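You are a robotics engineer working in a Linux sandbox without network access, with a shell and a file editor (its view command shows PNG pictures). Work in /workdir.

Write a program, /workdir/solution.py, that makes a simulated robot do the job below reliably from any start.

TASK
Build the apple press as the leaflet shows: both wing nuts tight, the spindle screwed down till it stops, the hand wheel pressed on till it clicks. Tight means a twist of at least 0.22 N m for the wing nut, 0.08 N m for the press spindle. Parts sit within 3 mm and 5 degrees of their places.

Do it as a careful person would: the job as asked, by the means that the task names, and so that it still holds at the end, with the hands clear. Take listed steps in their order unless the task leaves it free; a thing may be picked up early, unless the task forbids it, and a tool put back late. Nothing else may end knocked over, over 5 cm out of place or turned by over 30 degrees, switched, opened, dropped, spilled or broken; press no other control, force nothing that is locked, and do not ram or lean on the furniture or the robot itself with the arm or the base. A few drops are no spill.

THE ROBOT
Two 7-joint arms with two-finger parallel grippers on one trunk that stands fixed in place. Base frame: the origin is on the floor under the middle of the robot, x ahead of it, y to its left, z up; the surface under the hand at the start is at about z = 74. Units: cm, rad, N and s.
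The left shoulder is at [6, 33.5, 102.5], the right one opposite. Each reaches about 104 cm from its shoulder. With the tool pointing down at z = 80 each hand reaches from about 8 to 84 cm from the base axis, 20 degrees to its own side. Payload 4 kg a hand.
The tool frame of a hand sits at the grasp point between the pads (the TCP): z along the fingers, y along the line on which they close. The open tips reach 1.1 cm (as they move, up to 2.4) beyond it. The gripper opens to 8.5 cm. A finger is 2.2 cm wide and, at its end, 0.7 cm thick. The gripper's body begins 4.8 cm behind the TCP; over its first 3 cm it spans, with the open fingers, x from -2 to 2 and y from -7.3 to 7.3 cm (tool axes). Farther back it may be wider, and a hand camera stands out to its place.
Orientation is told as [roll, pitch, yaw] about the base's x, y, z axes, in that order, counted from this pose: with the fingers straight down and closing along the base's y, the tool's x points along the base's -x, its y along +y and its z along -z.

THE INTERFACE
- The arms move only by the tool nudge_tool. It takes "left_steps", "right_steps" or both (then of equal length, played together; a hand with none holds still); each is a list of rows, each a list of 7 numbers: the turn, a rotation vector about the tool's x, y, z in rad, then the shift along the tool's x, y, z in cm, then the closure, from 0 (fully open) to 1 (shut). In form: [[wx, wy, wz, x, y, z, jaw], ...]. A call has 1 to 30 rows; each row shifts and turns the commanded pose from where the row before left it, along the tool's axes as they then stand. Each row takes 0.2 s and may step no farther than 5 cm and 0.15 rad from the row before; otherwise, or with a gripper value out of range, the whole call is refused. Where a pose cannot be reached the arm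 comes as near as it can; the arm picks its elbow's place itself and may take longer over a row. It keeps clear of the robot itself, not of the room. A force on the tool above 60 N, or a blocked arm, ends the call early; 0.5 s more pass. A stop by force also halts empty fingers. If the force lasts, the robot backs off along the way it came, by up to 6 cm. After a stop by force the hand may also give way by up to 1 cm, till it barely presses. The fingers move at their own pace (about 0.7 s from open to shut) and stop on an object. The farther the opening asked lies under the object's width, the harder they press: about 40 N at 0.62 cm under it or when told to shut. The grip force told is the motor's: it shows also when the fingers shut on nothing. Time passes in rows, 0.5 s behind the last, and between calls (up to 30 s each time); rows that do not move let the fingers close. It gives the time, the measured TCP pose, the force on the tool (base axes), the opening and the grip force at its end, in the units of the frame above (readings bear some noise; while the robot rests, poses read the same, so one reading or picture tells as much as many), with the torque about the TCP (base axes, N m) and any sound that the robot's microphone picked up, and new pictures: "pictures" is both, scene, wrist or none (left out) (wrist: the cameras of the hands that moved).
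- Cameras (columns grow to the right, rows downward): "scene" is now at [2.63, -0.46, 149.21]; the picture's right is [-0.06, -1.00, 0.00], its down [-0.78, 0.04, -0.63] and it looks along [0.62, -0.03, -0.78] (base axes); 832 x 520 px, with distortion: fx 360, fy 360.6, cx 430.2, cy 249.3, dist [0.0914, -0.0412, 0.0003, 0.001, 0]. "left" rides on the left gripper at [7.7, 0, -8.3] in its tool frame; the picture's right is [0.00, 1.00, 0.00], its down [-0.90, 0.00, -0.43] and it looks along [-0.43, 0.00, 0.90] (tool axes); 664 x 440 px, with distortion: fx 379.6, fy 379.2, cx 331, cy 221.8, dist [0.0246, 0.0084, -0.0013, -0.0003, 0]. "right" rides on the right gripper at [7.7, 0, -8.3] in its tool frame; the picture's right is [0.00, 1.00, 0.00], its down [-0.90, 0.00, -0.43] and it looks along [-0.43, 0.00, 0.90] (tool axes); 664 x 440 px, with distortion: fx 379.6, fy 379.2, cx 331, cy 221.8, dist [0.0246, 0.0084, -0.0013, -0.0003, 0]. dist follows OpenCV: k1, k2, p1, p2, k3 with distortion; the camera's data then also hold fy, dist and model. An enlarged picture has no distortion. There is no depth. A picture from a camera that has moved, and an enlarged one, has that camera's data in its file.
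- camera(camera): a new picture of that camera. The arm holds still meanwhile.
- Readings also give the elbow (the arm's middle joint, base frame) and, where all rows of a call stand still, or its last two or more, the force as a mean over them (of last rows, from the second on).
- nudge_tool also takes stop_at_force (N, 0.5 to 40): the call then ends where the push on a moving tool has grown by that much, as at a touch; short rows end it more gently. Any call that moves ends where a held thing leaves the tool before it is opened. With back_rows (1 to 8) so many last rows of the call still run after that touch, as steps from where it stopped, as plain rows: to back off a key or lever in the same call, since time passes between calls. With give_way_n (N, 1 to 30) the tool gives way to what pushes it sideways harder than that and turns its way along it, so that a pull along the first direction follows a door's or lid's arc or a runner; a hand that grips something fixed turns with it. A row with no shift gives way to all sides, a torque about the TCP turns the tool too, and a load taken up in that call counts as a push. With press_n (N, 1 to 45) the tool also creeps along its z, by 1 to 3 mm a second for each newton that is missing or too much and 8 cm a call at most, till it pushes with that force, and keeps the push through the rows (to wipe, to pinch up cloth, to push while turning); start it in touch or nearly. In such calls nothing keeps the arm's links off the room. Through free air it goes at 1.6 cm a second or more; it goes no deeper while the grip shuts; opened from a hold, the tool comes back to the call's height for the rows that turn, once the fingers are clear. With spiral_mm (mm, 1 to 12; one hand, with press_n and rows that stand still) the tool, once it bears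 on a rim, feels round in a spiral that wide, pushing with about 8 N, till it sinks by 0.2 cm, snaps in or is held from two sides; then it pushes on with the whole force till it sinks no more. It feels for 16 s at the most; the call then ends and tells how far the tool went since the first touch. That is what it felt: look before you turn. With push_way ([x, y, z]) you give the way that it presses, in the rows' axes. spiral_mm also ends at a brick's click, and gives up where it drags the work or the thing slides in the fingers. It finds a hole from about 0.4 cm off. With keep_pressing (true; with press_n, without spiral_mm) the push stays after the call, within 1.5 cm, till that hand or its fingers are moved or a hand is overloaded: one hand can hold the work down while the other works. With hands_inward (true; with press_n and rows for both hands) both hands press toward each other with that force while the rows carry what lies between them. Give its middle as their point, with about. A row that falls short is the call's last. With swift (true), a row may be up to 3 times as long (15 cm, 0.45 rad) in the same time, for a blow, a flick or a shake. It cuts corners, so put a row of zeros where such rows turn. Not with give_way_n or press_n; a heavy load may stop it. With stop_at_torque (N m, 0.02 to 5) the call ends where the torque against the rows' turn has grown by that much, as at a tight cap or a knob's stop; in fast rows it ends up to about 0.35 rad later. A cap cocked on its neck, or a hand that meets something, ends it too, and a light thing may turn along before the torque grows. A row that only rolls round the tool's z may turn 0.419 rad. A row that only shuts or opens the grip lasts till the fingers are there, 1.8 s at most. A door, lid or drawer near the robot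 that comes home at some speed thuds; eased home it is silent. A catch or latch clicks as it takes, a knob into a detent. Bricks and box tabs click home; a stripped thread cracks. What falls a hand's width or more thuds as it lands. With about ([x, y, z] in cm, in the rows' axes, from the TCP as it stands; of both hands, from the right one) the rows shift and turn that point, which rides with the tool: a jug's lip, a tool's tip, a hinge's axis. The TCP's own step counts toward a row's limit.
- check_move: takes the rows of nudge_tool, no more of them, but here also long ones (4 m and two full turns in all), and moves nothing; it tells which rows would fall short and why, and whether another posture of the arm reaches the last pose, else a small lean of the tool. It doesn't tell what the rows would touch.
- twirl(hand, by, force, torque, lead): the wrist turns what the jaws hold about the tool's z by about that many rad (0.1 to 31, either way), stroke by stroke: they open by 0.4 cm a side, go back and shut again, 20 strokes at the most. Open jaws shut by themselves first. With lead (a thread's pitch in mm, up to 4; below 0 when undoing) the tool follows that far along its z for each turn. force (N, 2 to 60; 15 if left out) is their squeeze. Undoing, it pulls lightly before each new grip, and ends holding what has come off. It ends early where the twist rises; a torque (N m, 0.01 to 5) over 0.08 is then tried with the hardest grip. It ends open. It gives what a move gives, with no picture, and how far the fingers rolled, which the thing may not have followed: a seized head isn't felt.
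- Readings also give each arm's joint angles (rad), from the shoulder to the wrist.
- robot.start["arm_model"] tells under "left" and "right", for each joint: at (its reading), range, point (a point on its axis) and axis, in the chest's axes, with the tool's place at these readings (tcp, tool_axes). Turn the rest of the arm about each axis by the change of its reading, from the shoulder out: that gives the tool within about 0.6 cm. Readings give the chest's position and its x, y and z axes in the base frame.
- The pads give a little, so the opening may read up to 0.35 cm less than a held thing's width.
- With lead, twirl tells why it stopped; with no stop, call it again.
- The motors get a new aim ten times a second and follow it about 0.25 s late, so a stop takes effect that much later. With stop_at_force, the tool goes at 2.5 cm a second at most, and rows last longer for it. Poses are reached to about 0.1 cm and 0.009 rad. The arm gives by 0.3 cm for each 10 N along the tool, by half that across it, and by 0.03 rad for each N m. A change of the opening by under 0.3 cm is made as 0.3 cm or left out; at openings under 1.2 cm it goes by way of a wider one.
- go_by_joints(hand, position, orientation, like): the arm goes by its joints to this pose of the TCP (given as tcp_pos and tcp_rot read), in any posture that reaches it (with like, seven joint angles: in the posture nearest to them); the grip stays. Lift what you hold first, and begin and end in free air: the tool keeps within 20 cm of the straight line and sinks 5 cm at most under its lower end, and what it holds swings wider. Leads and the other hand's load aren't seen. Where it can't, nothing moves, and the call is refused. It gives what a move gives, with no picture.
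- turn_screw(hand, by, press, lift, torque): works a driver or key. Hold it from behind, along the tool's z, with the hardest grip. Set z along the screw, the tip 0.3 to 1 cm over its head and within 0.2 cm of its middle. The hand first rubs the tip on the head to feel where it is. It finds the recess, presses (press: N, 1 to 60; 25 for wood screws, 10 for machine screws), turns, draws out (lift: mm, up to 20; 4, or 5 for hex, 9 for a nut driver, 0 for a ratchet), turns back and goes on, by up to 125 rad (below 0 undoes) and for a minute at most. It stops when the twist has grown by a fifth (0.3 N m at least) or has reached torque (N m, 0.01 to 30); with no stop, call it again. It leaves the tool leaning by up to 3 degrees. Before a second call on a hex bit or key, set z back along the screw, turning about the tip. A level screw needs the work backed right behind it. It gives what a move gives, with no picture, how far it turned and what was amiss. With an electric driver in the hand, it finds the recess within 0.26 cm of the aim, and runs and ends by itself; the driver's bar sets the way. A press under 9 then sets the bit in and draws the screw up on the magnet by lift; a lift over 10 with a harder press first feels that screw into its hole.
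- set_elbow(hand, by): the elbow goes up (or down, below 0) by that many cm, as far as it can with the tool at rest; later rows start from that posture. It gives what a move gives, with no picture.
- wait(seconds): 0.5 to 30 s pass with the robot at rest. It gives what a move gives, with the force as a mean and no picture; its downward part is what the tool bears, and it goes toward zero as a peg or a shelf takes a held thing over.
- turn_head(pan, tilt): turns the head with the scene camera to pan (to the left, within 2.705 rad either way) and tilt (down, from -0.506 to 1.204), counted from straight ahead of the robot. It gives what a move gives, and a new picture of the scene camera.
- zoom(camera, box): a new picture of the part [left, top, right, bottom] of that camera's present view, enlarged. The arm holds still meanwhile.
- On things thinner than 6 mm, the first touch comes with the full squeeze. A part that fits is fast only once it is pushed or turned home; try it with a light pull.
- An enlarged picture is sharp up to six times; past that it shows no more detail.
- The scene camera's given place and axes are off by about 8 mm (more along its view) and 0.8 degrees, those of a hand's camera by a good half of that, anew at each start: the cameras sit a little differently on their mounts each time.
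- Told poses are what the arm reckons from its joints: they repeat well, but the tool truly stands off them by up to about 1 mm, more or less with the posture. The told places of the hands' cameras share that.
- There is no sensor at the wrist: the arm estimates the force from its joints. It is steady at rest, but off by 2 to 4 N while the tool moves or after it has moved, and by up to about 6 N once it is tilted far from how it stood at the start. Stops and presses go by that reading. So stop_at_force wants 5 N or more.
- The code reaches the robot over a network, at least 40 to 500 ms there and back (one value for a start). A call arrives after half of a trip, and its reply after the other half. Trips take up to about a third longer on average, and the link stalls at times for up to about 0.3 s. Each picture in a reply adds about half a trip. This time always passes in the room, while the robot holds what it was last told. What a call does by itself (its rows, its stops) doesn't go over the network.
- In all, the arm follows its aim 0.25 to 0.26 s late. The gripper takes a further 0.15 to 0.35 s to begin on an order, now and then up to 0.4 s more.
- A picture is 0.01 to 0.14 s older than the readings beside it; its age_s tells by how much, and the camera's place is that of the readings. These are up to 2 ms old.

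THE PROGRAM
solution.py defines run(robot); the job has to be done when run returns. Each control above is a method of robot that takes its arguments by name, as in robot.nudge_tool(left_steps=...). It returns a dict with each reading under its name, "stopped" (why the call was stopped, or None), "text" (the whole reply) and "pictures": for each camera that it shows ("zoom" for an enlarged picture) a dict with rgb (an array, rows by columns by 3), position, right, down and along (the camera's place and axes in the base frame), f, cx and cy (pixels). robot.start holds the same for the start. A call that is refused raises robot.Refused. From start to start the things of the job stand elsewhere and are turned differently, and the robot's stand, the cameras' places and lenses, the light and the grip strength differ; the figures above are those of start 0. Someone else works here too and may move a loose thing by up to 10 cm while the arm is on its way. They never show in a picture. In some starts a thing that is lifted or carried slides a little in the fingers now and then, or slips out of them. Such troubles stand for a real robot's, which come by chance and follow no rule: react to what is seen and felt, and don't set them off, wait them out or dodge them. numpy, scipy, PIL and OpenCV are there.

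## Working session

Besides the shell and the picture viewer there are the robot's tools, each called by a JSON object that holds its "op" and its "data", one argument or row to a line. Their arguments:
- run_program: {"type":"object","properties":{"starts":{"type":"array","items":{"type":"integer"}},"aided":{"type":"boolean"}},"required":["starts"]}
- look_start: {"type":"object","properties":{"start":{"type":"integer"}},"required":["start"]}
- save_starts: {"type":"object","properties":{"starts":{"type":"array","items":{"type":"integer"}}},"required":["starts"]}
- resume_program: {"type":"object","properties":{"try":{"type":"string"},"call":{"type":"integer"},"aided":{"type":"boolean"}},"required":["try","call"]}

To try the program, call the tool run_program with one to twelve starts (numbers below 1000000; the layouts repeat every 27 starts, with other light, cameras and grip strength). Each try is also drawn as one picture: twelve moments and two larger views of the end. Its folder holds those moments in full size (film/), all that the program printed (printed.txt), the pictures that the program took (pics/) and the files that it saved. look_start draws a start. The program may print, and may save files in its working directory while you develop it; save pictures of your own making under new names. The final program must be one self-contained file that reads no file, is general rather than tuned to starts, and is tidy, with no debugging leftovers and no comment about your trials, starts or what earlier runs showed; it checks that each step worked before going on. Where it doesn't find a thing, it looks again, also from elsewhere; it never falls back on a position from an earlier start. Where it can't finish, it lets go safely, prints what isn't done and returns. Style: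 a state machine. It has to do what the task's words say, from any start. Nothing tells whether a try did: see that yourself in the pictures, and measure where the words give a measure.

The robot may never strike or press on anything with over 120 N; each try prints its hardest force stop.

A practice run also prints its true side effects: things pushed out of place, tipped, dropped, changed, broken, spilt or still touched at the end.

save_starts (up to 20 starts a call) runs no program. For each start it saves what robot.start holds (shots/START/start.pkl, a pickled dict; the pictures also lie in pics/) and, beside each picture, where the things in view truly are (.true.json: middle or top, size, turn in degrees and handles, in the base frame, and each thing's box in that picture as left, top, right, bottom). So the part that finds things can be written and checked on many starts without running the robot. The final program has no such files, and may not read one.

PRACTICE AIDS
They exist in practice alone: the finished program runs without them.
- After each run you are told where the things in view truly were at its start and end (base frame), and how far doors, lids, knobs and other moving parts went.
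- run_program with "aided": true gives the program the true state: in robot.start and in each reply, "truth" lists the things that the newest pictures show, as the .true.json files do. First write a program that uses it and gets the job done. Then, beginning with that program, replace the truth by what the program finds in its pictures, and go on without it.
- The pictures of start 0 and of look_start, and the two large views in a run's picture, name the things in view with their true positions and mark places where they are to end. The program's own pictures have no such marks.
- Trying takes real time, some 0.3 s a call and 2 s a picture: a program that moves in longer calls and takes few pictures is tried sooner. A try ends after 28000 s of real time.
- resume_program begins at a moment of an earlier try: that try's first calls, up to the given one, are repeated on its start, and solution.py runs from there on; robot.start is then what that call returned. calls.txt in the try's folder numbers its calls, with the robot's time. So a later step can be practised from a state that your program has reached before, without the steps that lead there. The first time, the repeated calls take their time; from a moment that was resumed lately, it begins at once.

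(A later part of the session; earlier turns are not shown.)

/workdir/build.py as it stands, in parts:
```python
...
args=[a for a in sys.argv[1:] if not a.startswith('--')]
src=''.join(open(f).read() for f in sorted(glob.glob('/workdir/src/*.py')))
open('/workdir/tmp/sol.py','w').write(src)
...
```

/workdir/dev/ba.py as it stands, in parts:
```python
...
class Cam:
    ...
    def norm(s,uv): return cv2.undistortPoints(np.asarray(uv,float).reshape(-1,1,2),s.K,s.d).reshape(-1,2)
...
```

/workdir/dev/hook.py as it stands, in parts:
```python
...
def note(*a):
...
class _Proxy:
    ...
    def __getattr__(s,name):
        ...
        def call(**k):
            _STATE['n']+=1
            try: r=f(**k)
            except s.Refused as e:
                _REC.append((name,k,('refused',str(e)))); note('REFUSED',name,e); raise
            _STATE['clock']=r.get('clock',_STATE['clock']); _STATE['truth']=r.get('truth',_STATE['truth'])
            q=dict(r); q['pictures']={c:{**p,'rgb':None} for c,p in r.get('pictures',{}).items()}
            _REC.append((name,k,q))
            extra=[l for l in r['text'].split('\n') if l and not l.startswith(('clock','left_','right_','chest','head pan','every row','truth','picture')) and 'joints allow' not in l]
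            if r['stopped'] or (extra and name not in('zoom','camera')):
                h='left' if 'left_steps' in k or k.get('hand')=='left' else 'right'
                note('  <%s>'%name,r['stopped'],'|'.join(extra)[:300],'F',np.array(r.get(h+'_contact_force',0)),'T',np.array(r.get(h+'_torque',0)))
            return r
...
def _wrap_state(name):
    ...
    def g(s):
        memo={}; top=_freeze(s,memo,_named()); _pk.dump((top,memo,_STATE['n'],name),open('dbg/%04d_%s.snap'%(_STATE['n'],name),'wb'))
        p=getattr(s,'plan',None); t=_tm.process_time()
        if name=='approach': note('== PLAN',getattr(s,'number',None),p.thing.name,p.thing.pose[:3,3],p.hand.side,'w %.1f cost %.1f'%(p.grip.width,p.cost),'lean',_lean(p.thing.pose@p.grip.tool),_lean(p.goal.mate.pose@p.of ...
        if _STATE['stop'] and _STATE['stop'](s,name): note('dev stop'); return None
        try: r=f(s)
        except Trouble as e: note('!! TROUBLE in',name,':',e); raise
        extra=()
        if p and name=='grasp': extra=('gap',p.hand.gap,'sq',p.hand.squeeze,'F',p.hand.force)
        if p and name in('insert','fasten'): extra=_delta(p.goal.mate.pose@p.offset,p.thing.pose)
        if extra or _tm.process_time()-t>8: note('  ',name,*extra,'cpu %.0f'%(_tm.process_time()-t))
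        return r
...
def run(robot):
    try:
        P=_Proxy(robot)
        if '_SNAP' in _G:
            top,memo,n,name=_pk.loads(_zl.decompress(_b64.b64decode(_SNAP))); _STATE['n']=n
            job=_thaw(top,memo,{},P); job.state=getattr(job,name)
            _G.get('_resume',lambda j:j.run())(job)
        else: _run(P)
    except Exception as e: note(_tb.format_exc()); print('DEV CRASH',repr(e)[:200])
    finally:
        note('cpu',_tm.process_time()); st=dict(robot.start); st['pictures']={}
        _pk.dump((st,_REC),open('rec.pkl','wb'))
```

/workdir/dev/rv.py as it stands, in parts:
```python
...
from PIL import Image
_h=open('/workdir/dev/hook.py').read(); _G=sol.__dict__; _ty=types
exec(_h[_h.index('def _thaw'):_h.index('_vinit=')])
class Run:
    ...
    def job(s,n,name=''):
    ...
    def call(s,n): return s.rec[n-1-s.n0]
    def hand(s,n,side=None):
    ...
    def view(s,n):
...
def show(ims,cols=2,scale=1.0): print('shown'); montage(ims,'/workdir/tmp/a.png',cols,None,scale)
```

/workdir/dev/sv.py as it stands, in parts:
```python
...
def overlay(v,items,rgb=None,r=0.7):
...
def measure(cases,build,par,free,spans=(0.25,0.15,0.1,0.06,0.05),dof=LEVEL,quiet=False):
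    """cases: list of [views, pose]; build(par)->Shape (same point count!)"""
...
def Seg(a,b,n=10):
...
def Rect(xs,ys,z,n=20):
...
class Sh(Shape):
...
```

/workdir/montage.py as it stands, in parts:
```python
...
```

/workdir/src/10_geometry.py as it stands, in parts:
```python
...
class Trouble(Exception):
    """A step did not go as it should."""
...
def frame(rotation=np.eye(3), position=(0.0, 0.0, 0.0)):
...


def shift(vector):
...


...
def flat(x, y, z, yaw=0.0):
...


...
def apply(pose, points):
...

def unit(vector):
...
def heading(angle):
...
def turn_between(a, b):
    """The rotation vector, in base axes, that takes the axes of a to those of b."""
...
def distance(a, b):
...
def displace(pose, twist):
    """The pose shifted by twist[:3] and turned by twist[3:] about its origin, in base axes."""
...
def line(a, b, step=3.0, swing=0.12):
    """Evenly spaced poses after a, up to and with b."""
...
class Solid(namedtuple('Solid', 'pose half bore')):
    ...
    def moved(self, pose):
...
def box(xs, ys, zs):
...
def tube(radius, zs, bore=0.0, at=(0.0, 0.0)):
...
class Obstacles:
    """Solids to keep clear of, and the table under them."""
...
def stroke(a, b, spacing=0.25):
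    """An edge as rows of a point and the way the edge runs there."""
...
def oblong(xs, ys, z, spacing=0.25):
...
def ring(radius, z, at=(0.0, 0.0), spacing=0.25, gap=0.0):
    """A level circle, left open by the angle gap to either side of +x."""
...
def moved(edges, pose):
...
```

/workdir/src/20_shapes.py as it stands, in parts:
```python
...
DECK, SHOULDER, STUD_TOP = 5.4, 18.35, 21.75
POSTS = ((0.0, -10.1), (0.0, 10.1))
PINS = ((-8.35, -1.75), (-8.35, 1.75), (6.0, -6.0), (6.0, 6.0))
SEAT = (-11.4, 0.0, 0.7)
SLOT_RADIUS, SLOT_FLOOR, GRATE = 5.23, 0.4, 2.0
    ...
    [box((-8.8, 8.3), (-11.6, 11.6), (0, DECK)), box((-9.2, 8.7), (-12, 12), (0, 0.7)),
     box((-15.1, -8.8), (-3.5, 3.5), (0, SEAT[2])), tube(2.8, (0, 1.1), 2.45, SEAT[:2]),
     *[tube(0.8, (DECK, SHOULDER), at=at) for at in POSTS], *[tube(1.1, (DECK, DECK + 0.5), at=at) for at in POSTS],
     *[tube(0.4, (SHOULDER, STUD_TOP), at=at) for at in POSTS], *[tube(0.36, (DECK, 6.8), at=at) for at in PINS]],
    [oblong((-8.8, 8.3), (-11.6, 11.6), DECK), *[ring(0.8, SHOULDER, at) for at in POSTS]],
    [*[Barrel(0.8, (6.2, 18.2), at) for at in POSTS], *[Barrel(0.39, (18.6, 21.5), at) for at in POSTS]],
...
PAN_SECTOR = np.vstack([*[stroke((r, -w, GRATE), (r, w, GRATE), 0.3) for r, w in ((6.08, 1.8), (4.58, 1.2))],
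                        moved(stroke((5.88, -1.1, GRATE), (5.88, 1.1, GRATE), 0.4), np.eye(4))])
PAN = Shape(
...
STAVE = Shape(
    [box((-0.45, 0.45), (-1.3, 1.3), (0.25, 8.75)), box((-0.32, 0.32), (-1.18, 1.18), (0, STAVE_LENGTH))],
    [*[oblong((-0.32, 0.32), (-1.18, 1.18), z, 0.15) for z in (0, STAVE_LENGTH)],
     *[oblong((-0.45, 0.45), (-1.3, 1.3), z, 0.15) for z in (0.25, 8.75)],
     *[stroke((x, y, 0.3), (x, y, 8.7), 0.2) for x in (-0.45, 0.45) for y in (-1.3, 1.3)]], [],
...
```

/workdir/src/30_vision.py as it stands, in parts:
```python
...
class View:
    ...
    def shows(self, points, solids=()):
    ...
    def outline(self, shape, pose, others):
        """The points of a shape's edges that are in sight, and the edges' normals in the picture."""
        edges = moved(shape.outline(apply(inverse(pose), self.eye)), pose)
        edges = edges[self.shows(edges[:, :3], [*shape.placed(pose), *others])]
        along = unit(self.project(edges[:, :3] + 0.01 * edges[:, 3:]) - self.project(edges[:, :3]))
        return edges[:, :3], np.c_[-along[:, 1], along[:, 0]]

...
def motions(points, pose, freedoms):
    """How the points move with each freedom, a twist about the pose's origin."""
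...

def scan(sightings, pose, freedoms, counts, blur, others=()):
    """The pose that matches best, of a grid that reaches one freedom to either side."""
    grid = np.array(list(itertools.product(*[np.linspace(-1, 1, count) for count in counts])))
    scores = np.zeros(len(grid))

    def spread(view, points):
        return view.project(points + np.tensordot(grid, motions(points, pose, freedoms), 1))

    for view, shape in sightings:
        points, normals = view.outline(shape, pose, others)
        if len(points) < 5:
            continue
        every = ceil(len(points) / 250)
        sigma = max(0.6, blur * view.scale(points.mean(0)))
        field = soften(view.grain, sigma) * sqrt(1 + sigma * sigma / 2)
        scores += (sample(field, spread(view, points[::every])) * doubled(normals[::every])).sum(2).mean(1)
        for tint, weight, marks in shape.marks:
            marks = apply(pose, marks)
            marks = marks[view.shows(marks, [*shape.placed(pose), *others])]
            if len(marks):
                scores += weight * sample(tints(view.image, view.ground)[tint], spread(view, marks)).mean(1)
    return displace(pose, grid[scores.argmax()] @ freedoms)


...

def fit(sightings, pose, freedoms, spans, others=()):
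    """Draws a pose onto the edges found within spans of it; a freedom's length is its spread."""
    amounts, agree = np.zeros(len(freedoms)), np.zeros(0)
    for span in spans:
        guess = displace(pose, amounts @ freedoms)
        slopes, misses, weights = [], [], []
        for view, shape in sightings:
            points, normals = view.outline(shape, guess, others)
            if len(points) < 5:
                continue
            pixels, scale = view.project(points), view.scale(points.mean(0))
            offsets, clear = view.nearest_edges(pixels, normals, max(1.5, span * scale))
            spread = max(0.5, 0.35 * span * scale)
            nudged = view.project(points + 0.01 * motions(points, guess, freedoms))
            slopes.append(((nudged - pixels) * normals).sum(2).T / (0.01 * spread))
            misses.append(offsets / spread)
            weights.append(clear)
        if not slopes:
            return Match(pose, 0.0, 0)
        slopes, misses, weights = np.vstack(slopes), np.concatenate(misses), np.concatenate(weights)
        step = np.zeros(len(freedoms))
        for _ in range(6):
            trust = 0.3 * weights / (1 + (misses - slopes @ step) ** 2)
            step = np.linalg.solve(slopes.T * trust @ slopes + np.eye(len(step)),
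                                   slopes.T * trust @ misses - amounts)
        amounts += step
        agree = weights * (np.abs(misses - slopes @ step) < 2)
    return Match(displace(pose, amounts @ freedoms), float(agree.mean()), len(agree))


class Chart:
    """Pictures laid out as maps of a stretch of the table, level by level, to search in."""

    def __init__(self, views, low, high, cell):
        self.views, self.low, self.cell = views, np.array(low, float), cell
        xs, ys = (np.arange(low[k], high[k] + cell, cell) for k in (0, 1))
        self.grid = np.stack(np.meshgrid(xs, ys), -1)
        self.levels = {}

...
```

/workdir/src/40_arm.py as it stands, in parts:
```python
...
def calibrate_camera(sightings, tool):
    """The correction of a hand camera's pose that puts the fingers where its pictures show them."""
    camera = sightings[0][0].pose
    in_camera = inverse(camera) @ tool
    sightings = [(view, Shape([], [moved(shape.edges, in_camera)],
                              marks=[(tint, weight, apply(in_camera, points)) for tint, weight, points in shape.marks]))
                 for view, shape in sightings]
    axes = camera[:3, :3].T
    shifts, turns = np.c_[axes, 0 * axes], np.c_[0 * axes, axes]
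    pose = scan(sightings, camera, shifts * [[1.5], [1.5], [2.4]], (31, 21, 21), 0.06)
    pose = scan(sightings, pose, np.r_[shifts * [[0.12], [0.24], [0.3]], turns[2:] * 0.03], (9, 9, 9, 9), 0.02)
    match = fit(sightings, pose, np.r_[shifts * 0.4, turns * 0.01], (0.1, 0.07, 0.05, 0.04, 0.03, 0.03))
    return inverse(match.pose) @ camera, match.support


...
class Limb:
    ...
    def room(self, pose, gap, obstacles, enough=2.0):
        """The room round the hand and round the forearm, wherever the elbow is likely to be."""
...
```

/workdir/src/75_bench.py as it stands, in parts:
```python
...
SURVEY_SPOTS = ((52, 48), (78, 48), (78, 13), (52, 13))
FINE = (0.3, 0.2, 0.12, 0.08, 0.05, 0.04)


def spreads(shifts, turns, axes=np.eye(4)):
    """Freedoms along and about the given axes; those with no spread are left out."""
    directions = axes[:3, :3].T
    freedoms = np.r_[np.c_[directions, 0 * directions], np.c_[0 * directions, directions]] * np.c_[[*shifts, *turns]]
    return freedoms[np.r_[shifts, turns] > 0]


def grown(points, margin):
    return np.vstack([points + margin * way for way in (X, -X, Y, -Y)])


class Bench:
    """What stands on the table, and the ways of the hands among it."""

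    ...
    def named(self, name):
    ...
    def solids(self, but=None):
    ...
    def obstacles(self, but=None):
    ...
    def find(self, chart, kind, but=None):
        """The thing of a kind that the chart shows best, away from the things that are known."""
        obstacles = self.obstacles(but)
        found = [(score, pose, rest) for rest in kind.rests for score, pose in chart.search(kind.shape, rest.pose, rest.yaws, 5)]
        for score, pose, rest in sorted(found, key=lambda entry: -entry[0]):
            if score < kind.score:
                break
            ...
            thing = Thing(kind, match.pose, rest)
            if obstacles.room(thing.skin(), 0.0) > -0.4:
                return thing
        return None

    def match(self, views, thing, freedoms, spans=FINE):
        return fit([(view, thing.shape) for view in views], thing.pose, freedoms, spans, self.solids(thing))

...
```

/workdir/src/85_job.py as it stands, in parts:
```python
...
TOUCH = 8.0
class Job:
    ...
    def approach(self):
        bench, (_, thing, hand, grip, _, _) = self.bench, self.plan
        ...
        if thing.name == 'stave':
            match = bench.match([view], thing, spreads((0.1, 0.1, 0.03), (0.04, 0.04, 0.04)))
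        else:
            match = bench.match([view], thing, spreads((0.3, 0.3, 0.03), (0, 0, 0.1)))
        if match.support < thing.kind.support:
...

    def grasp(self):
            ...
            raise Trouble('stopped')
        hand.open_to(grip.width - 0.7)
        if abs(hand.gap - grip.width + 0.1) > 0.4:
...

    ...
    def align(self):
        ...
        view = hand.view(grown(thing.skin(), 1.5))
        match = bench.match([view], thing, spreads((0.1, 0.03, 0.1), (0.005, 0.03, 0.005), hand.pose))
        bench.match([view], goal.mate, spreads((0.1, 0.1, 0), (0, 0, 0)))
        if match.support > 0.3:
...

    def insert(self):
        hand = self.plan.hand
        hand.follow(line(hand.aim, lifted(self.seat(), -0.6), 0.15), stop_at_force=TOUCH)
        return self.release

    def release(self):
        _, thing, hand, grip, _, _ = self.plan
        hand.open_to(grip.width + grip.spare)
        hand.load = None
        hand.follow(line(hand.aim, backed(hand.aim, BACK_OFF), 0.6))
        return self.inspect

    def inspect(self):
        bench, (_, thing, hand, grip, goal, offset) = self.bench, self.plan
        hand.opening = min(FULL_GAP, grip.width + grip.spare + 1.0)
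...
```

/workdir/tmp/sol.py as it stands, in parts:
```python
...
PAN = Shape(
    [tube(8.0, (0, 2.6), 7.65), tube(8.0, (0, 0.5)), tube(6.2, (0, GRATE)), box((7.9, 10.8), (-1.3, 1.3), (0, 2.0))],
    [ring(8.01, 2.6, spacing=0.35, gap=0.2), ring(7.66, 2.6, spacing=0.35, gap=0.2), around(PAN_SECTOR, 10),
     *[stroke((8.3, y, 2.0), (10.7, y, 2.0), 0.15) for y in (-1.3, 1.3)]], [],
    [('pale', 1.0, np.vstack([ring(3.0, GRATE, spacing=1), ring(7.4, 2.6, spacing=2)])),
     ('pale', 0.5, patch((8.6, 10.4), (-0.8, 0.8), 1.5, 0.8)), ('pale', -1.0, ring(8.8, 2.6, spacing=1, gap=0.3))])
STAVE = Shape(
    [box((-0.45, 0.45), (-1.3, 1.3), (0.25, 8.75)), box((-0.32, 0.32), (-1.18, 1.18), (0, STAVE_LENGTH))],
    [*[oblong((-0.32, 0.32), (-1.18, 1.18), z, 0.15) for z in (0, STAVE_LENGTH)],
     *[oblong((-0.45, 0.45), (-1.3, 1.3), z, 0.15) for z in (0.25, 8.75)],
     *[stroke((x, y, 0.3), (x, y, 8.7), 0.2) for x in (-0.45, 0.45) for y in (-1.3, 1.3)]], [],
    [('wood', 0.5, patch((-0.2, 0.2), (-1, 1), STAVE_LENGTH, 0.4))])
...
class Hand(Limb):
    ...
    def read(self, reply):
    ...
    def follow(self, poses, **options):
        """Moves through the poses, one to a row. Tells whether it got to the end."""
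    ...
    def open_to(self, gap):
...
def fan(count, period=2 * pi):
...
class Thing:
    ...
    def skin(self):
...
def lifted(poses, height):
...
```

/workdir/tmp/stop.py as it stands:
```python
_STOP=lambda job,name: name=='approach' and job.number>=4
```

View /workdir/tmp/a.png

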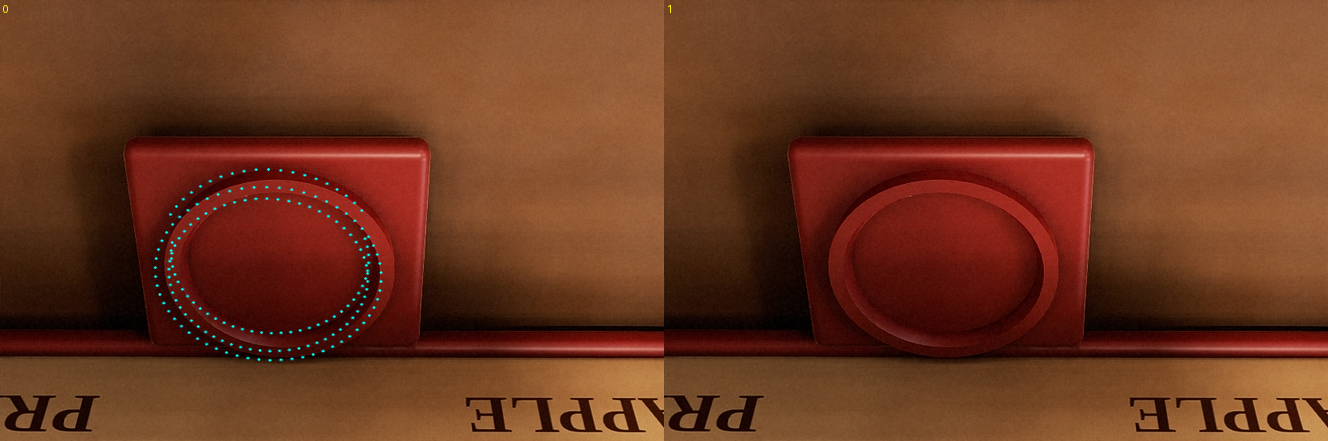

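```bash
cd /workdir; python3 - <<'E'
def sub(p,*pairs):
    p='/workdir/src/'+p; s=open(p).read()
    for a,b in pairs:
        assert a in s,(p,a); s=s.replace(a,b)
    open(p,'w').write(s)
sub('20_shapes.py',("SEAT = (-11.4, 0.0, 0.7)","SEAT = (-11.68, 0.0, 1.0)"),("tube(2.8, (0, 1.1), 2.45, SEAT[:2])","tube(2.74, (0, 1.5), 2.41, SEAT[:2])"),
 ("*[ring(0.8, SHOULDER, at) for at in POSTS]],","*[ring(0.8, SHOULDER, at) for at in POSTS],\n     ring(2.74, 1.5, SEAT[:2]), ring(2.41, 1.5, SEAT[:2])],"),
 ("moved(stroke((5.88, -1.1, GRATE), (5.88, 1.1, GRATE), 0.4), np.eye(4))","stroke((5.88, -1.1, GRATE), (5.88, 1.1, GRATE), 0.4)"))
sub('30_vision.py',('''def scan(sightings, pose, freedoms, counts, blur, others=()):
    """The pose that matches best, of a grid that reaches one freedom to either side."""
    grid = np.array(list(itertools.product(*[np.linspace(-1, 1, count) for count in counts])))
    scores = np.zeros(len(grid))
''','''def scan(sightings, pose, freedoms, counts, blur, others=(), reach=1.0):
    """The amounts of the freedoms that match best, of a grid with counts steps to either side."""
    grid = np.array(list(itertools.product(*[np.arange(-count, count + 1) / max(count, 1) for count in counts]))) * reach
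    scores = -0.01 * (grid ** 2).sum(1)
'''),("    return displace(pose, grid[scores.argmax()] @ freedoms)\n","    return grid[scores.argmax()]\n"),
('''def fit(sightings, pose, freedoms, spans, others=()):''','''def fit(sightings, pose, freedoms, spans, others=(), start=0.0):'''),
("amounts, agree = np.zeros(len(freedoms)), np.zeros(0)","amounts, agree = np.zeros(len(freedoms)) + start, np.zeros(0)"),
('''class Chart:''','''def locate(sightings, pose, freedoms, others=()):
    """The best match within some three spreads of a pose."""
    travel = 3 * np.linalg.norm(motions(apply(pose, sightings[0][1].skin), pose, freedoms), axis=2).max(1)
    step = 0.1
    while np.prod(2 * np.floor(travel / step) + 1) > 6000:
        step *= 1.15
    start = scan(sightings, pose, freedoms, np.floor(travel / step), 0.5 * step, others, reach=3.0)
    return fit(sightings, pose, freedoms, (1.2 * step, 0.12, 0.08, 0.05, 0.04), others, start)


class Chart:'''))
sub('40_arm.py',('''    pose = scan(sightings, camera, shifts * [[1.5], [1.5], [2.4]], (31, 21, 21), 0.06)
    pose = scan(sightings, pose, np.r_[shifts * [[0.12], [0.24], [0.3]], turns[2:] * 0.03], (9, 9, 9, 9), 0.02)
''','''    pose = camera
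    for freedoms, counts, blur in ((shifts * [[1.5], [1.5], [2.4]], (15, 10, 10), 0.06),
                                   (np.r_[shifts * [[0.12], [0.24], [0.3]], turns[2:] * 0.03], (4, 4, 4, 4), 0.02)):
        pose = displace(pose, scan(sightings, pose, freedoms, counts, blur) @ freedoms)
'''))
sub('75_bench.py',('''    def match(self, views, thing, freedoms, spans=FINE):
        return fit([(view, thing.shape) for view in views], thing.pose, freedoms, spans, self.solids(thing))''','''    def match(self, views, thing, freedoms):
        near = [solid for other in self.things if other is not thing and distance(other.pose, thing.pose) < 30
                for solid in other.solids()]
        return locate([(view, thing.shape) for view in views], thing.pose, freedoms, near)'''),("FINE = (0.3, 0.2, 0.12, 0.08, 0.05, 0.04)\n",""),
("        obstacles = self.obstacles(but)\n        found","        obstacles = Obstacles(self.solids(but), floor=0.0)\n        found"),("obstacles.room(thing.skin(), 0.0) > -0.4","obstacles.room(thing.skin(), -0.15) > 0"))
sub('85_job.py',("spreads((0.3, 0.3, 0.03), (0, 0, 0.1))","spreads((0.3, 0.3, 0.03), (0, 0, 0.06 * (len(thing.kind.twins) < 3)))"),
("hand.open_to(grip.width - 0.7)","hand.open_to(grip.width - 1.0)"))
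p='/workdir/dev/hook.py'; s=open(p).read()
s=s.replace("note('  <%s>'%name,r['stopped'],'|'.join(extra)[:300],","note('  <%s>'%name,'|'.join(extra).replace('the force on the tool changed by as much as was asked','FORCE').replace(\"; the commanded pose now lies on the row's line, as far along as the tool got\",'')[:300],")
s=s.replace("        if extra or _tm","""        if p and name=='inspect' and _STATE['truth']:
            c=p.thing.skin().mean(0); q=min(_STATE['truth'],key=lambda q:np.linalg.norm(q['centre']-c)); note('   truth',q['name'],np.array(q['centre'])-s.bench.named('base')[0].pose[:3,3],q['yaw'],'tilt',q['tilt'],q['foot_top_z'])
        if extra or _tm""")
s=s.replace("except Exception as e: note(_tb.format_exc()); print","except Exception as e: note(_tb.format_exc() if not isinstance(e,Trouble) else 'END'); print")
open(p,'w').write(s)
E
cat > tmp/sub.py <<'E'
def sub(p,*pairs):
    p='/workdir/'+(p if '/' in p else 'src/'+p); s=open(p).read()
    for a,b in pairs:
        assert a in s,(p,a); s=s.replace(a,b)
    open(p,'w').write(s)
def cut(p,start,end,new):
    """replace from start (inclusive) up to end (exclusive; None = EOF)"""
    p='/workdir/'+(p if '/' in p else 'src/'+p); s=open(p).read(); a=s.index(start); b=s.index(end,a+1) if end else len(s)
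    open(p,'w').write(s[:a]+new+s[b:])
E
python3 build.py tmp/stop.py; python3 - <<'E'
import sys; sys.path.insert(0,'/workdir/dev')
from rv import *
R=Run('011'); j=R.job(58); t=time.time(); m=j.bench.match([R.view(58)],j.plan.thing,spreads((.3,.3,.03),(0,0,.06))); print(m.support,m.pose[:3,3],time.time()-t)
E
```

```text
0.8874676505092816 [72.598 -8.687 73.873] 0.30363965034484863
```

{"op": "run_program", "data": {
  "starts": [10,15],
  "aided": true
}}

```text
start 10: the program ran to its end; ended at 214 s after 99 calls; force stops 0; side effects: ap stave is still touched; picture: runs/012_start10/film.png
truly, at the start (base frame, cm): steel juice cup middle [70.2, -33.4, 75.8], turned 42.0 degrees; juice pan middle [71.2, -8.5, 75.3], turned -88.0 degrees; basket stave middle [57.5, 49.8, 79.1], turned -89.0 degrees; basket stave middle [57.6, 45.8, 79.1], turned -89.0 degrees; basket stave middle [57.7, 41.8, 79.1], turned -89.0 degrees; basket stave middle [57.7, 37.8, 79.1], turned -89.0 degrees; basket stave middle [57.8, 33.8, 79.1], turned -89.0 degrees; basket stave middle [62.5, 49.9, 79.1], turned -89.0 degrees; basket stave middle [62.6, 45.9, 79.1], turned -89.0 degrees; basket stave middle [62.7, 41.9, 79.1], turned -89.0 degrees; basket stave middle [62.7, 37.9, 79.1], turned -89.0 degrees; basket stave middle [62.8, 33.9, 79.1], turned -89.0 degrees; basket hoop middle [76.7, 43.0, 74.9], turned -92.0 degrees; pressing plate middle [77.5, 59.0, 78.3], turned -39.0 degrees; cross beam middle [48.2, -21.4, 75.0], turned -95.0 degrees; wing nut middle [81.5, 5.6, 74.7], turned 26.0 degrees
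truly, at the end (base frame, cm): steel juice cup middle [55.9, 15.0, 77.0], turned 117.0 degrees; juice pan middle [66.8, 14.8, 82.0], turned -94.0 degrees; basket stave middle [79.1, 32.0, 75.3], turned 168.0 degrees; basket stave middle [57.7, 45.9, 79.1], turned -89.0 degrees; basket stave middle [57.8, 37.9, 79.1], turned -89.0 degrees; basket stave middle [57.8, 33.9, 79.1], turned -89.0 degrees; basket stave middle [71.7, 11.6, 87.4], turned -127.0 degrees; basket stave middle [62.7, 45.9, 79.1], turned -89.0 degrees; basket stave middle [62.8, 37.9, 79.1], turned -89.0 degrees; basket stave middle [62.8, 33.9, 79.1], turned -89.0 degrees; basket hoop middle [76.7, 43.0, 74.9], turned -92.0 degrees; pressing plate middle [77.5, 59.0, 78.3], turned -39.0 degrees; cross beam middle [48.2, -21.4, 75.0], turned -95.0 degrees; wing nut middle [81.5, 5.6, 74.7], turned 26.0 degrees; wing nut middle [51.6, -0.8, 74.7], turned -153.0 degrees; press spindle middle [56.1, -13.9, 75.1], turned -169.0 degrees
DEV CRASH Trouble('the left hand was stopped on its way')

start 15: the program ran to its end; ended at 96 s after 46 calls; force stops 0; side effects: none; picture: runs/012_start15/film.png
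truly, at the start (base frame, cm): steel juice cup middle [76.7, -36.9, 75.8], turned 133.0 degrees; juice pan middle [70.4, -13.2, 75.3], turned -87.0 degrees; basket stave middle [50.8, 47.9, 79.1], turned -88.0 degrees; basket stave middle [50.9, 43.9, 79.1], turned -88.0 degrees; basket stave middle [51.0, 39.9, 79.1], turned -88.0 degrees; basket stave middle [51.1, 35.9, 79.1], turned -88.0 degrees; basket stave middle [51.3, 31.9, 79.1], turned -88.0 degrees; basket stave middle [55.8, 48.0, 79.1], turned -88.0 degrees; basket stave middle [55.9, 44.0, 79.1], turned -88.0 degrees; basket stave middle [56.0, 40.0, 79.1], turned -88.0 degrees; basket stave middle [56.1, 36.0, 79.1], turned -88.0 degrees; basket stave middle [56.2, 32.0, 79.1], turned -88.0 degrees; basket hoop middle [72.2, 32.7, 74.9], turned -72.0 degrees; pressing plate middle [72.3, 48.6, 78.3], turned -143.0 degrees; cross beam middle [47.3, -19.4, 75.0], turned -89.0 degrees; wing nut middle [80.7, 4.0, 74.7], turned -20.0 degrees
truly, at the end (base frame, cm): steel juice cup middle [55.9, 10.0, 77.4], turned 20.0 degrees; juice pan middle [70.4, -13.2, 75.3], turned -87.0 degrees; basket stave middle [50.8, 47.9, 79.1], turned -88.0 degrees; basket stave middle [50.9, 43.9, 79.1], turned -88.0 degrees; basket stave middle [51.0, 39.9, 79.1], turned -88.0 degrees; basket stave middle [51.1, 35.9, 79.1], turned -88.0 degrees; basket stave middle [51.3, 31.9, 79.1], turned -88.0 degrees; basket stave middle [55.8, 48.0, 79.1], turned -88.0 degrees; basket stave middle [55.9, 44.0, 79.1], turned -88.0 degrees; basket stave middle [56.0, 40.0, 79.1], turned -88.0 degrees; basket stave middle [56.1, 36.0, 79.1], turned -88.0 degrees; basket stave middle [56.2, 32.0, 79.1], turned -88.0 degrees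; basket hoop middle [72.2, 32.7, 74.9], turned -72.0 degrees; pressing plate middle [72.3, 48.6, 78.3], turned -143.0 degrees; cross beam middle [47.3, -19.4, 75.0], turned -89.0 degrees; press spindle middle [55.4, -8.7, 75.1], turned -165.0 degrees
DEV CRASH Trouble('the right hand was stopped on its way')
```

```bash
cd /workdir; for s in 10 15; do grep -v ' find ' runs/012_start$s/log.txt | cut -c1-200; done
```

```text
[36 66]    survey cpu 13
[36 66] == PLAN 0 cup [ 70.429 -33.498  74.   ] right w 4.8 cost 0.0 lean 8 8 
[39 83]    match cup sup 0.98 n 117 d [-0.236  0.091 -0.011] deg [0. 0. 0.]
[43 92]    grasp gap 4.650 sq 49.100 F [-1.1  0.6  0.6] cpu 0
[48 101]    match cup sup 0.82 n 113 d [ 0.052 -0.011 -0.033] deg [-0.1  0.3  0. ]
[48 101]    match base sup 0.60 n 73 d [ 0.102 -0.044  0.   ] deg [0. 0. 0.]
[50 106]   <nudge_tool> stopped in row 12 (right hand): FORCE F [-0.4 -0.1  0.2] T [-0.04 -0.01  0.04]
[50 106]    insert d [-0.069  0.016  0.151] deg [ 0.1  0.1 -0.1] cpu 0
[54 111]    match cup sup 1.00 n 117 d [ 0.075 -0.02   0.005] deg [-0.   0.3  0. ]
[54 111]    truth steel juice cup [-11.781  -0.012   3.   ] 117.000 tilt 0 [75.2, 78.8]
[54 111] == PLAN 1 pan [72.871 -8.533 74.   ] left w 0.4 cost 0.1 lean 22 22 
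[58 126]    match pan sup 0.90 n 527 d [-0.221 -0.142 -0.045] deg [ 0.   0.  -0.4]
[62 135]    grasp gap 0.280 sq 45.700 F [-1.6 -0.2 -4. ] cpu 0
[66 144]    match pan sup 0.26 n 188 d [ 0.033 -0.125 -0.012] deg [ 1.5  0.7 -0.1]
[66 144]    match base sup 0.71 n 184 d [-0.128 -0.166  0.   ] deg [0. 0. 0.]
[68 148]   <nudge_tool> stopped in row 11 (left hand): FORCE F [ 0.   1.2 -2. ] T [-0.2   0.4   0.06]
[68 148]    insert d [0.005 0.038 1.301] deg [ 0.3 -0.1  0.2] cpu 0
[72 153]    match pan sup 0.22 n 537 d [-0.03  -0.338 -0.192] deg [-1.   2.7 -2.1]
[72 153]    truth juice pan [-0.981 -0.212  8.   ] -95.000 tilt 7 [79.3, 84.7]
[72 153] == PLAN 2 stave [57.891 49.845 74.6  ] left w 0.9 cost 0.6 lean 28 28 
[74 159]    match stave sup 0.64 n 196 d [-0.135  0.002  0.008] deg [-1.4 -2.  -0.6]
[78 168]    grasp gap 0.880 sq 49.900 F [-1.2  0.2  0.1] cpu 0
[82 179]    match stave sup 0.67 n 153 d [-0.103 -0.269 -0.097] deg [-1.7 -0.5 -0.2]
[82 179]    match pan sup 0.32 n 75 d [ 0.05  -0.203  0.   ] deg [0. 0. 0.]
[84 182]   <nudge_tool> stopped in row 6 (left hand): FORCE F [-0.6  0.4  0.4] T [-0.22 -0.01 -0.06]
[84 182]    insert d [ 0.099 -0.119  2.504] deg [-0.1 -0.4 -0.3] cpu 0
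[88 187]    match stave sup 0.21 n 205 d [ 0.203 -0.124  0.005] deg [ 2.4  0.3 -1.2]
[88 187]    truth juice pan [-0.881 -0.212  8.   ] -94.000 tilt 7 [79.3, 84.6]
[88 187] == PLAN 3 stave [62.89  49.933 74.6  ] left w 0.9 cost 0.9 lean 12 12 
[91 195]    match stave sup 0.87 n 177 d [-0.324  0.264 -0.   ] deg [ 0.4 -0.1 -0.3]
[95 205]    grasp gap 0.880 sq 48.900 F [-1.4  0.  -2. ] cpu 0
[99 214] !! TROUBLE in carry : the left hand was stopped on its way
[99 214] END
[99 214] cpu 22.110
[36 63]    survey cpu 11
[36 63] == PLAN 0 cup [ 76.933 -36.954  74.   ] right w 4.8 cost 0.1 lean 15 15 
[39 78]    match cup sup 0.98 n 117 d [-0.09   0.024  0.025] deg [0. 0. 0.]
[43 88]    grasp gap 4.750 sq 34.100 F [-1.6 -0.1  0.4] cpu 0
[46 96]   <nudge_tool> heard: thud|stopped in row 7 (right hand): the held thing left the tool; the commanded pose is now the measured one F [-0.3 -0.5  1.3] T [ 0.07 -0.03 -0.14]
[46 96] !! TROUBLE in carry : the right hand was stopped on its way
[46 96] END
[46 96] cpu 16.080
```

```bash
cd /workdir; cd runs/012_start10/dbg; python3 /workdir/montage.py /workdir/tmp/a.png 3 0.8 0066.jpg 0072.jpg 0074.jpg 0082.jpg 0088.jpg 0091.jpg; cd /workdir; python3 - <<'E'
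import sys; sys.path.insert(0,'/workdir/dev')
from rv import *
R=Run('012_start10')
for n in (97,98,99): h=R.hand(n); print(n,h.pose[:3,3],h.joints,len(R.call(n)[1]['left_steps'])); 
print(R.call(99)[2]['text'][:900])
R=Run('012_start15')
for n in (44,45,46): h=R.hand(n); print(n,h.pose[:3,3],h.gap,h.squeeze,len(R.call(n)[1]['right_steps'])); 
print([t for t in R.call(46)[2].get('truth',[]) if 'cup' in t['name']])
E
```

```text
97 [ 62.17  14.52 114.55] [ 0.635  0.766  0.857  0.513 -0.408  1.895 -1.086] 11
98 [70.95 10.68 98.53] [ 0.571  1.052  0.82   0.433 -0.511  1.691 -1.155] 10
99 [71.74 11.74 92.48] [ 0.602  1.07   0.801  0.628 -0.504  1.503 -1.103] 4
clock: 213.5
left_tcp_pos: [71.74, 11.74, 92.48]
left_tcp_rot: [0.005, 0.202, -2.208]
left_contact_force: [-4.1, 1.8, 11.7]
left_torque: [-0.57, -0.04, -0.12]
left_finger_gap: 0.88
left_grip_force: 49.2
left_joint angles: [0.602, 1.07, 0.801, 0.628, -0.504, 1.503, -1.103]
left_elbow: [36.99, 12.5, 122.32]
right_tcp_pos: [42.78, -51.36, 110.08]
right_tcp_rot: [-0.004, 0.443, 2.838]
right_contact_force: [0.0, 0.3, -0.3]
right_torque: [-0.07, 0.01, 0.02]
right_finger_gap: 7.2
right_grip_force: 0.1
right_joint angles: [0.18, -0.103, 0.658, 1.857, -0.024, 0.929, 0.197]
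right_elbow: [2.3, -34.4, 144.39]
left joints allow a turn about the tool's z of: [4.363, -2.094]
chest position: [-0.06, 0.02, 102.47]
chest axes: [[1.0, 0.0, 0.0003], [0.0, 1.0, 0.0], [-0.0003, 0.0, 1.0]]
head pan, tilt: [0.161, 0.895]
44 [ 76.71 -36.83  94.04] 4.75 34.5 7
45 [ 54.02  10.64 104.94] 4.75 33.7 15
46 [54.06 10.63 93.16] 3.74 0.0 10
[{'name': 'steel juice cup', 'centre': [55.9, 10.0, 77.4], 'size': [4.8, 4.8, 3.6], 'yaw': 20.0, 'tilt': 86, 'foot_top_z': [74.2, 80.6]}]
```

View /workdir/tmp/a.png

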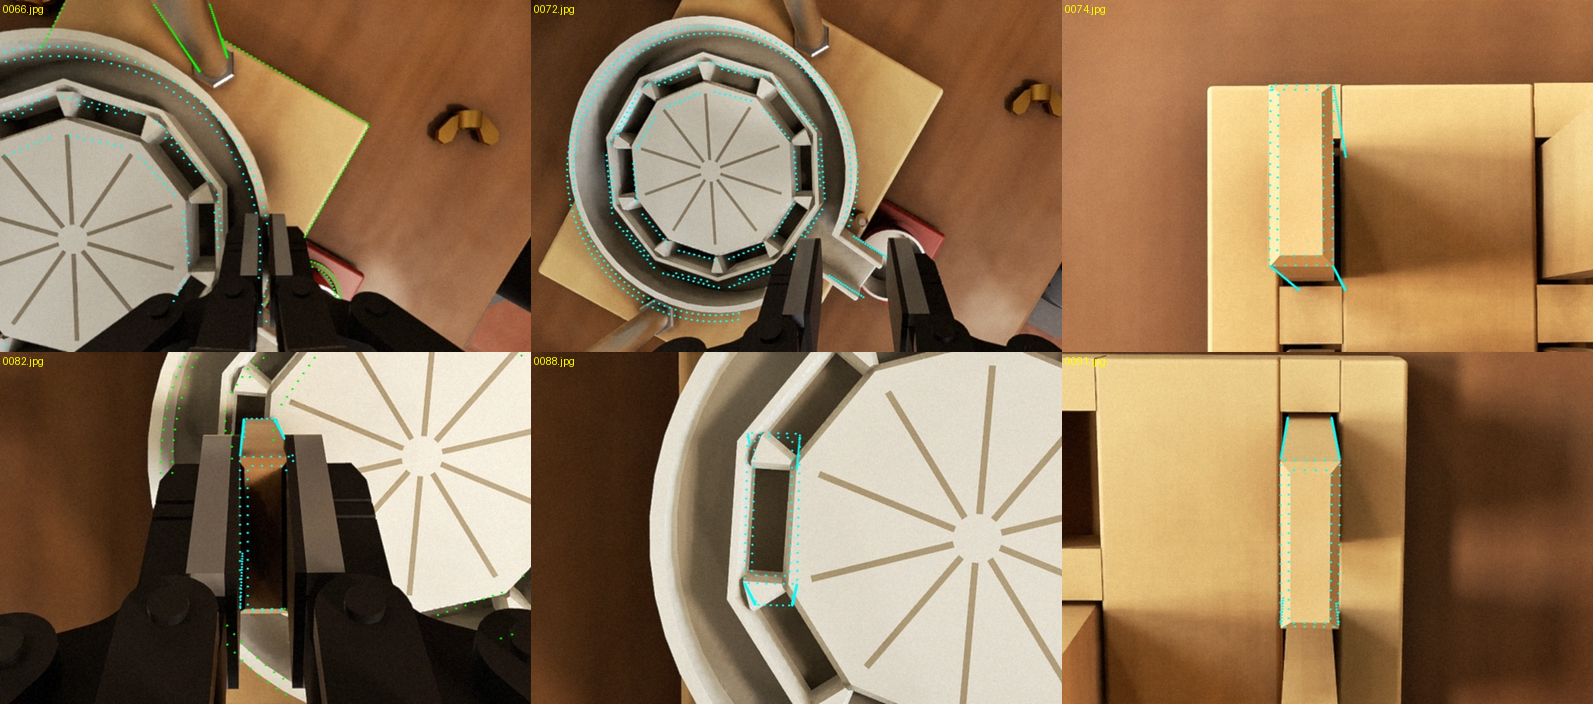

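```bash
cd /workdir; rm tmp/a.png; python3 - <<'E'
import sys; sys.path.insert(0,'/workdir/dev')
from rv import *
R=Run('012_start10'); j=R.job(66,'align'); v=R.view(66); h=j.plan.hand; th=j.plan.thing
tipP=h.pose@shift(Z*2.0)
def about(fr,pose,point): 
    f=fr.copy(); f[:,:3]+=np.cross(f[:,3:],pose[:3,3]-point); return f
fr=about(spreads((.1,.03,.1),(.04,.04,.04),h.pose),th.pose,tipP[:3,3])
m=j.bench.match([v],th,fr); print(m.support,m.pose[:3,3]-th.pose[:3,3],np.degrees(turn_between(th.pose,m.pose)),'in tool',np.degrees(h.pose[:3,:3].T@turn_between(th.pose,m.pose)),h.pose[:3,:3])
ims=[overlay(v,[(PAN,m.pose,[])])]
def build(p): return Sh([box((-p['t'],p['t']),(-p['w'],p['w']),(0,9-p['c'])),box((-p['t2'],p['t2']),(-p['w2'],p['w2']),(0,9))],[Rect((-p['t2'],p['t2']),(-p['w2'],p['w2']),9),Rect((-p['t'],p['t']),(-p['w'],p['w']),9-p['c'])]+[Seg((x*p['t'],y*p['w'],2),(x*p['t'],y*p['w'],8.6),20) for x in(-1,1) for y in (-1,1)])
par=dict(t=.45,w=1.3,t2=.3,w2=1.12,c=.3)
cases=[[[R.view(74)],flat(57.55,49.85,74.6,0.017)],[[R.view(91)],flat(62.55,49.95,74.6,0.017)]]
for c in cases:
    c[1]=locate([(c[0][0],STAVE)],c[1],spreads((.1,.1,0),(0,0,.02))).pose; print(c[1][:3,3])
par,P=measure(cases,build,par,['t','w','t2','w2','c'],spans=(.08,.05,.03,.03))
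ims+=[overlay(c[0][0],[(build(par),p,[])]) for c,p in zip(cases,P)]
show(ims,3,.8)
E
```

```text
0.7629986995729915 [ 0.278 -0.653  0.126] [-0.301 -0.43  -5.456] in tool [-1.86   0.484  5.133] [[ 0.455 -0.87   0.188]
 [-0.806 -0.493 -0.329]
 [ 0.379 -0.002 -0.925]]
[57.59  49.962 74.6  ]
[62.552 50.162 74.6  ]
{'t': 0.415, 'w': 1.146, 't2': 0.3, 'w2': 0.949, 'c': -1.434} med 0.20
shown
```

View /workdir/tmp/a.png

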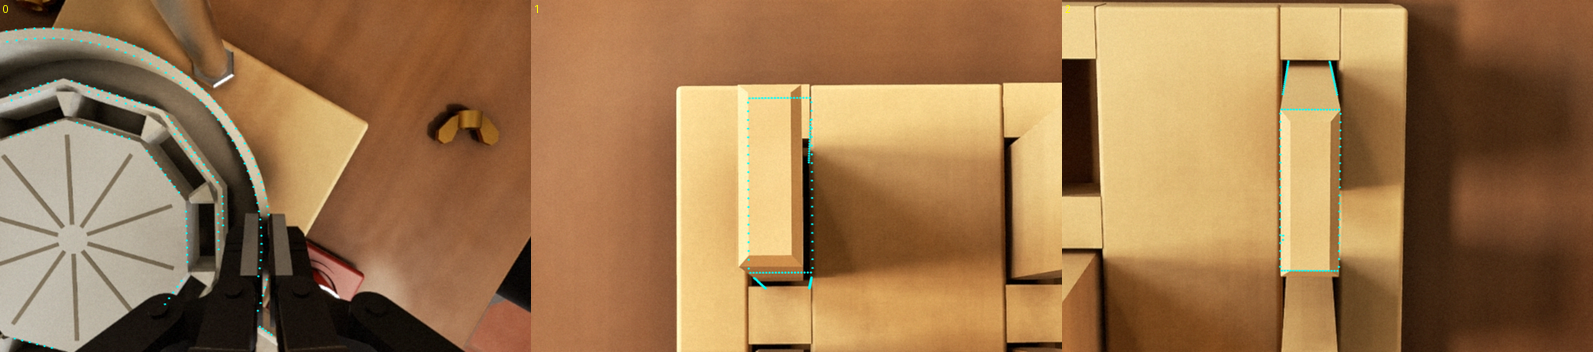

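```bash
cd /workdir; cat > tmp/ed.py <<'E'
from sub import *
sub('20_shapes.py',("SEAT = (-11.68, 0.0, 1.0)","SEAT = (-11.68, 0.0, 1.2)"),("tube(2.74, (0, 1.5), 2.41","tube(2.74, (0, 1.65), 2.41"),("ring(2.74, 1.5, SEAT[:2]), ring(2.41, 1.5, SEAT[:2])","ring(2.74, 1.65, SEAT[:2]), ring(2.41, 1.65, SEAT[:2])"),
 ("box((-0.45, 0.45), (-1.3, 1.3), (0.25, 8.75)), box((-0.32, 0.32), (-1.18, 1.18)","box((-0.45, 0.45), (-1.3, 1.3), (0.2, 8.8)), box((-0.3, 0.3), (-1.15, 1.15)"),
 ("oblong((-0.32, 0.32), (-1.18, 1.18), z, 0.15)","oblong((-0.3, 0.3), (-1.15, 1.15), z, 0.1)"),("oblong((-0.45, 0.45), (-1.3, 1.3), z, 0.15) for z in (0.25, 8.75)","oblong((-0.45, 0.45), (-1.3, 1.3), z, 0.1) for z in (0.2, 8.8)"))
sub('30_vision.py',("""        edges = edges[self.shows(""","""        length_seen = np.linalg.norm(np.cross(edges[:, 3:], unit(edges[:, :3] - self.eye)), axis=1)
        edges = edges[np.diff(np.floor(np.cumsum(length_seen ** 1.5)), prepend=0) > 0]
        edges = edges[self.shows("""))
cut('75_bench.py',"def spreads(","def grown(",'''def spreads(shifts, turns, axes=np.eye(4)):
    """Freedoms along and about the given axes; those with no spread are left out."""
    directions = axes[:3, :3].T
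    freedoms = np.r_[np.c_[directions, 0 * directions], np.c_[0 * directions, directions]] * np.c_[[*shifts, *turns]]
    return freedoms[np.r_[shifts, turns] > 0]


def pivoted(freedoms, pose, point):
    """The freedoms of a pose, with the turns made about a point in place of its origin."""
    return np.c_[freedoms[:, :3] + np.cross(freedoms[:, 3:], pose[:3, 3] - point), freedoms[:, 3:]]


''')
sub('85_job.py',("spreads((0.1, 0.1, 0.03), (0.04, 0.04, 0.04))","spreads((0.15, 0.15, 0.03), (0.008, 0.008, 0.02))"),
("""        match = bench.match([view], thing, spreads((0.1, 0.03, 0.1), (0.005, 0.03, 0.005), hand.pose))
""","""        closing = hand.pose[:3, 1]
        axes = frame(np.c_[np.cross(closing, Z), closing, Z])
        freedoms = spreads((0.08, 0.03, 0.08), (0.004, 0.015, 0.04 if thing.name in ('pan', 'hoop') else 0.004), axes)
        match = bench.match([view], thing, pivoted(freedoms, thing.pose, apply(hand.pose, Z * 1.5)))
"""))
cut('85_job.py',"    def insert(","    def release(",'''    def insert(self):
        hand, seat = self.plan.hand, self.seat()
        offsets = [0 * Z] + [radius * heading(angle) for radius, count in ((0.13, 5), (0.27, 9)) for angle in fan(count)]
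        for offset in offsets:
            if offset.any():
                above = lifted(seat, hand.pose[2, 3] - seat[2, 3] + 0.3)
                hand.follow([lifted(hand.aim, 0.3), shift(offset) @ above])
            hand.follow(line(hand.aim, shift(offset - Z * 0.7) @ seat, 0.15), stop_at_force=TOUCH)
            note('    stop at', hand.pose[2, 3] - seat[2, 3])
            if hand.pose[2, 3] - seat[2, 3] < 0.35:
                return self.release
        raise Trouble('blocked')

''')
E
cd tmp; python3 ed.py; cd ..; echo "_STOP=lambda job,name: name=='approach' and job.number>=40" > tmp/stop.py; python3 build.py tmp/stop.py; python3 - <<'E'
import sys; sys.path.insert(0,'/workdir/dev')
from rv import *
R=Run('012_start10'); ims=[]
for n in (74,91):
    j=R.job(n,'approach'); v=R.view(n); th=j.plan.thing; m=j.bench.match([v],th,spreads((0.15, 0.15, 0.03), (0.008, 0.008, 0.02))); print(m.support,m.pose[:3,3],np.degrees(turn_between(th.pose,m.pose)))
    ims.append(overlay(v,[(STAVE,m.pose,[])]))
show(ims,2,.8)
E
```

```text
0.9538461538461539 [57.515 50.022 74.619] [-0.169 -0.389  0.083]
0.9442821244109384 [62.592 50.1   74.601] [-0.163 -0.234 -0.235]
shown
```

View /workdir/tmp/a.png

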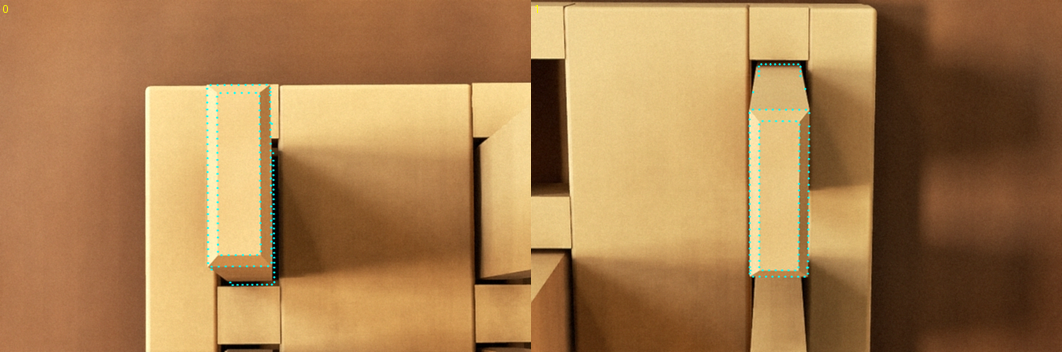

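```bash
cd /workdir; python3 build.py runs/012_start10/dbg/0054_choose.snap
```

```text
(no output)
```

{"op": "resume_program", "data": {
  "try": "012_start10",
  "call": 54,
  "aided": true
}}

```text
start 10: the program ran to its end; ended at 314 s after 95 calls; force stops 0; side effects: ap stave is still touched; picture: runs/013_start10/film.png
truly, at the start (base frame, cm): steel juice cup middle [70.2, -33.4, 75.8], turned 42.0 degrees; juice pan middle [71.2, -8.5, 75.3], turned -88.0 degrees; basket stave middle [57.5, 49.8, 79.1], turned -89.0 degrees; basket stave middle [57.6, 45.8, 79.1], turned -89.0 degrees; basket stave middle [57.7, 41.8, 79.1], turned -89.0 degrees; basket stave middle [57.7, 37.8, 79.1], turned -89.0 degrees; basket stave middle [57.8, 33.8, 79.1], turned -89.0 degrees; basket stave middle [62.5, 49.9, 79.1], turned -89.0 degrees; basket stave middle [62.6, 45.9, 79.1], turned -89.0 degrees; basket stave middle [62.7, 41.9, 79.1], turned -89.0 degrees; basket stave middle [62.7, 37.9, 79.1], turned -89.0 degrees; basket stave middle [62.8, 33.9, 79.1], turned -89.0 degrees; basket hoop middle [76.7, 43.0, 74.9], turned -92.0 degrees; pressing plate middle [77.5, 59.0, 78.3], turned -39.0 degrees; cross beam middle [48.2, -21.4, 75.0], turned -95.0 degrees; wing nut middle [81.5, 5.6, 74.7], turned 26.0 degrees
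truly, at the end (base frame, cm): steel juice cup middle [55.9, 15.0, 77.0], turned 117.0 degrees; juice pan middle [66.2, 15.0, 80.9], turned -91.0 degrees; basket stave middle [72.8, 14.9, 84.5], turned 89.0 degrees; basket stave middle [71.9, 17.9, 84.5], turned 125.0 degrees; basket stave middle [57.7, 41.8, 79.1], turned -89.0 degrees; basket stave middle [57.7, 37.8, 79.1], turned -89.0 degrees; basket stave middle [57.8, 33.8, 79.1], turned -89.0 degrees; basket stave middle [71.7, 11.8, 84.5], turned -127.0 degrees; basket stave middle [62.6, 45.9, 79.1], turned -89.0 degrees; basket stave middle [62.7, 41.9, 79.1], turned -89.0 degrees; basket stave middle [62.7, 37.9, 79.1], turned -89.0 degrees; basket stave middle [62.8, 33.9, 79.1], turned -89.0 degrees; basket hoop middle [76.7, 43.0, 74.9], turned -92.0 degrees; pressing plate middle [77.5, 59.0, 78.3], turned -39.0 degrees; cross beam middle [48.2, -21.4, 75.0], turned -95.0 degrees; wing nut middle [81.5, 5.6, 74.7], turned 26.0 degrees
DEV CRASH Trouble('blocked')
```

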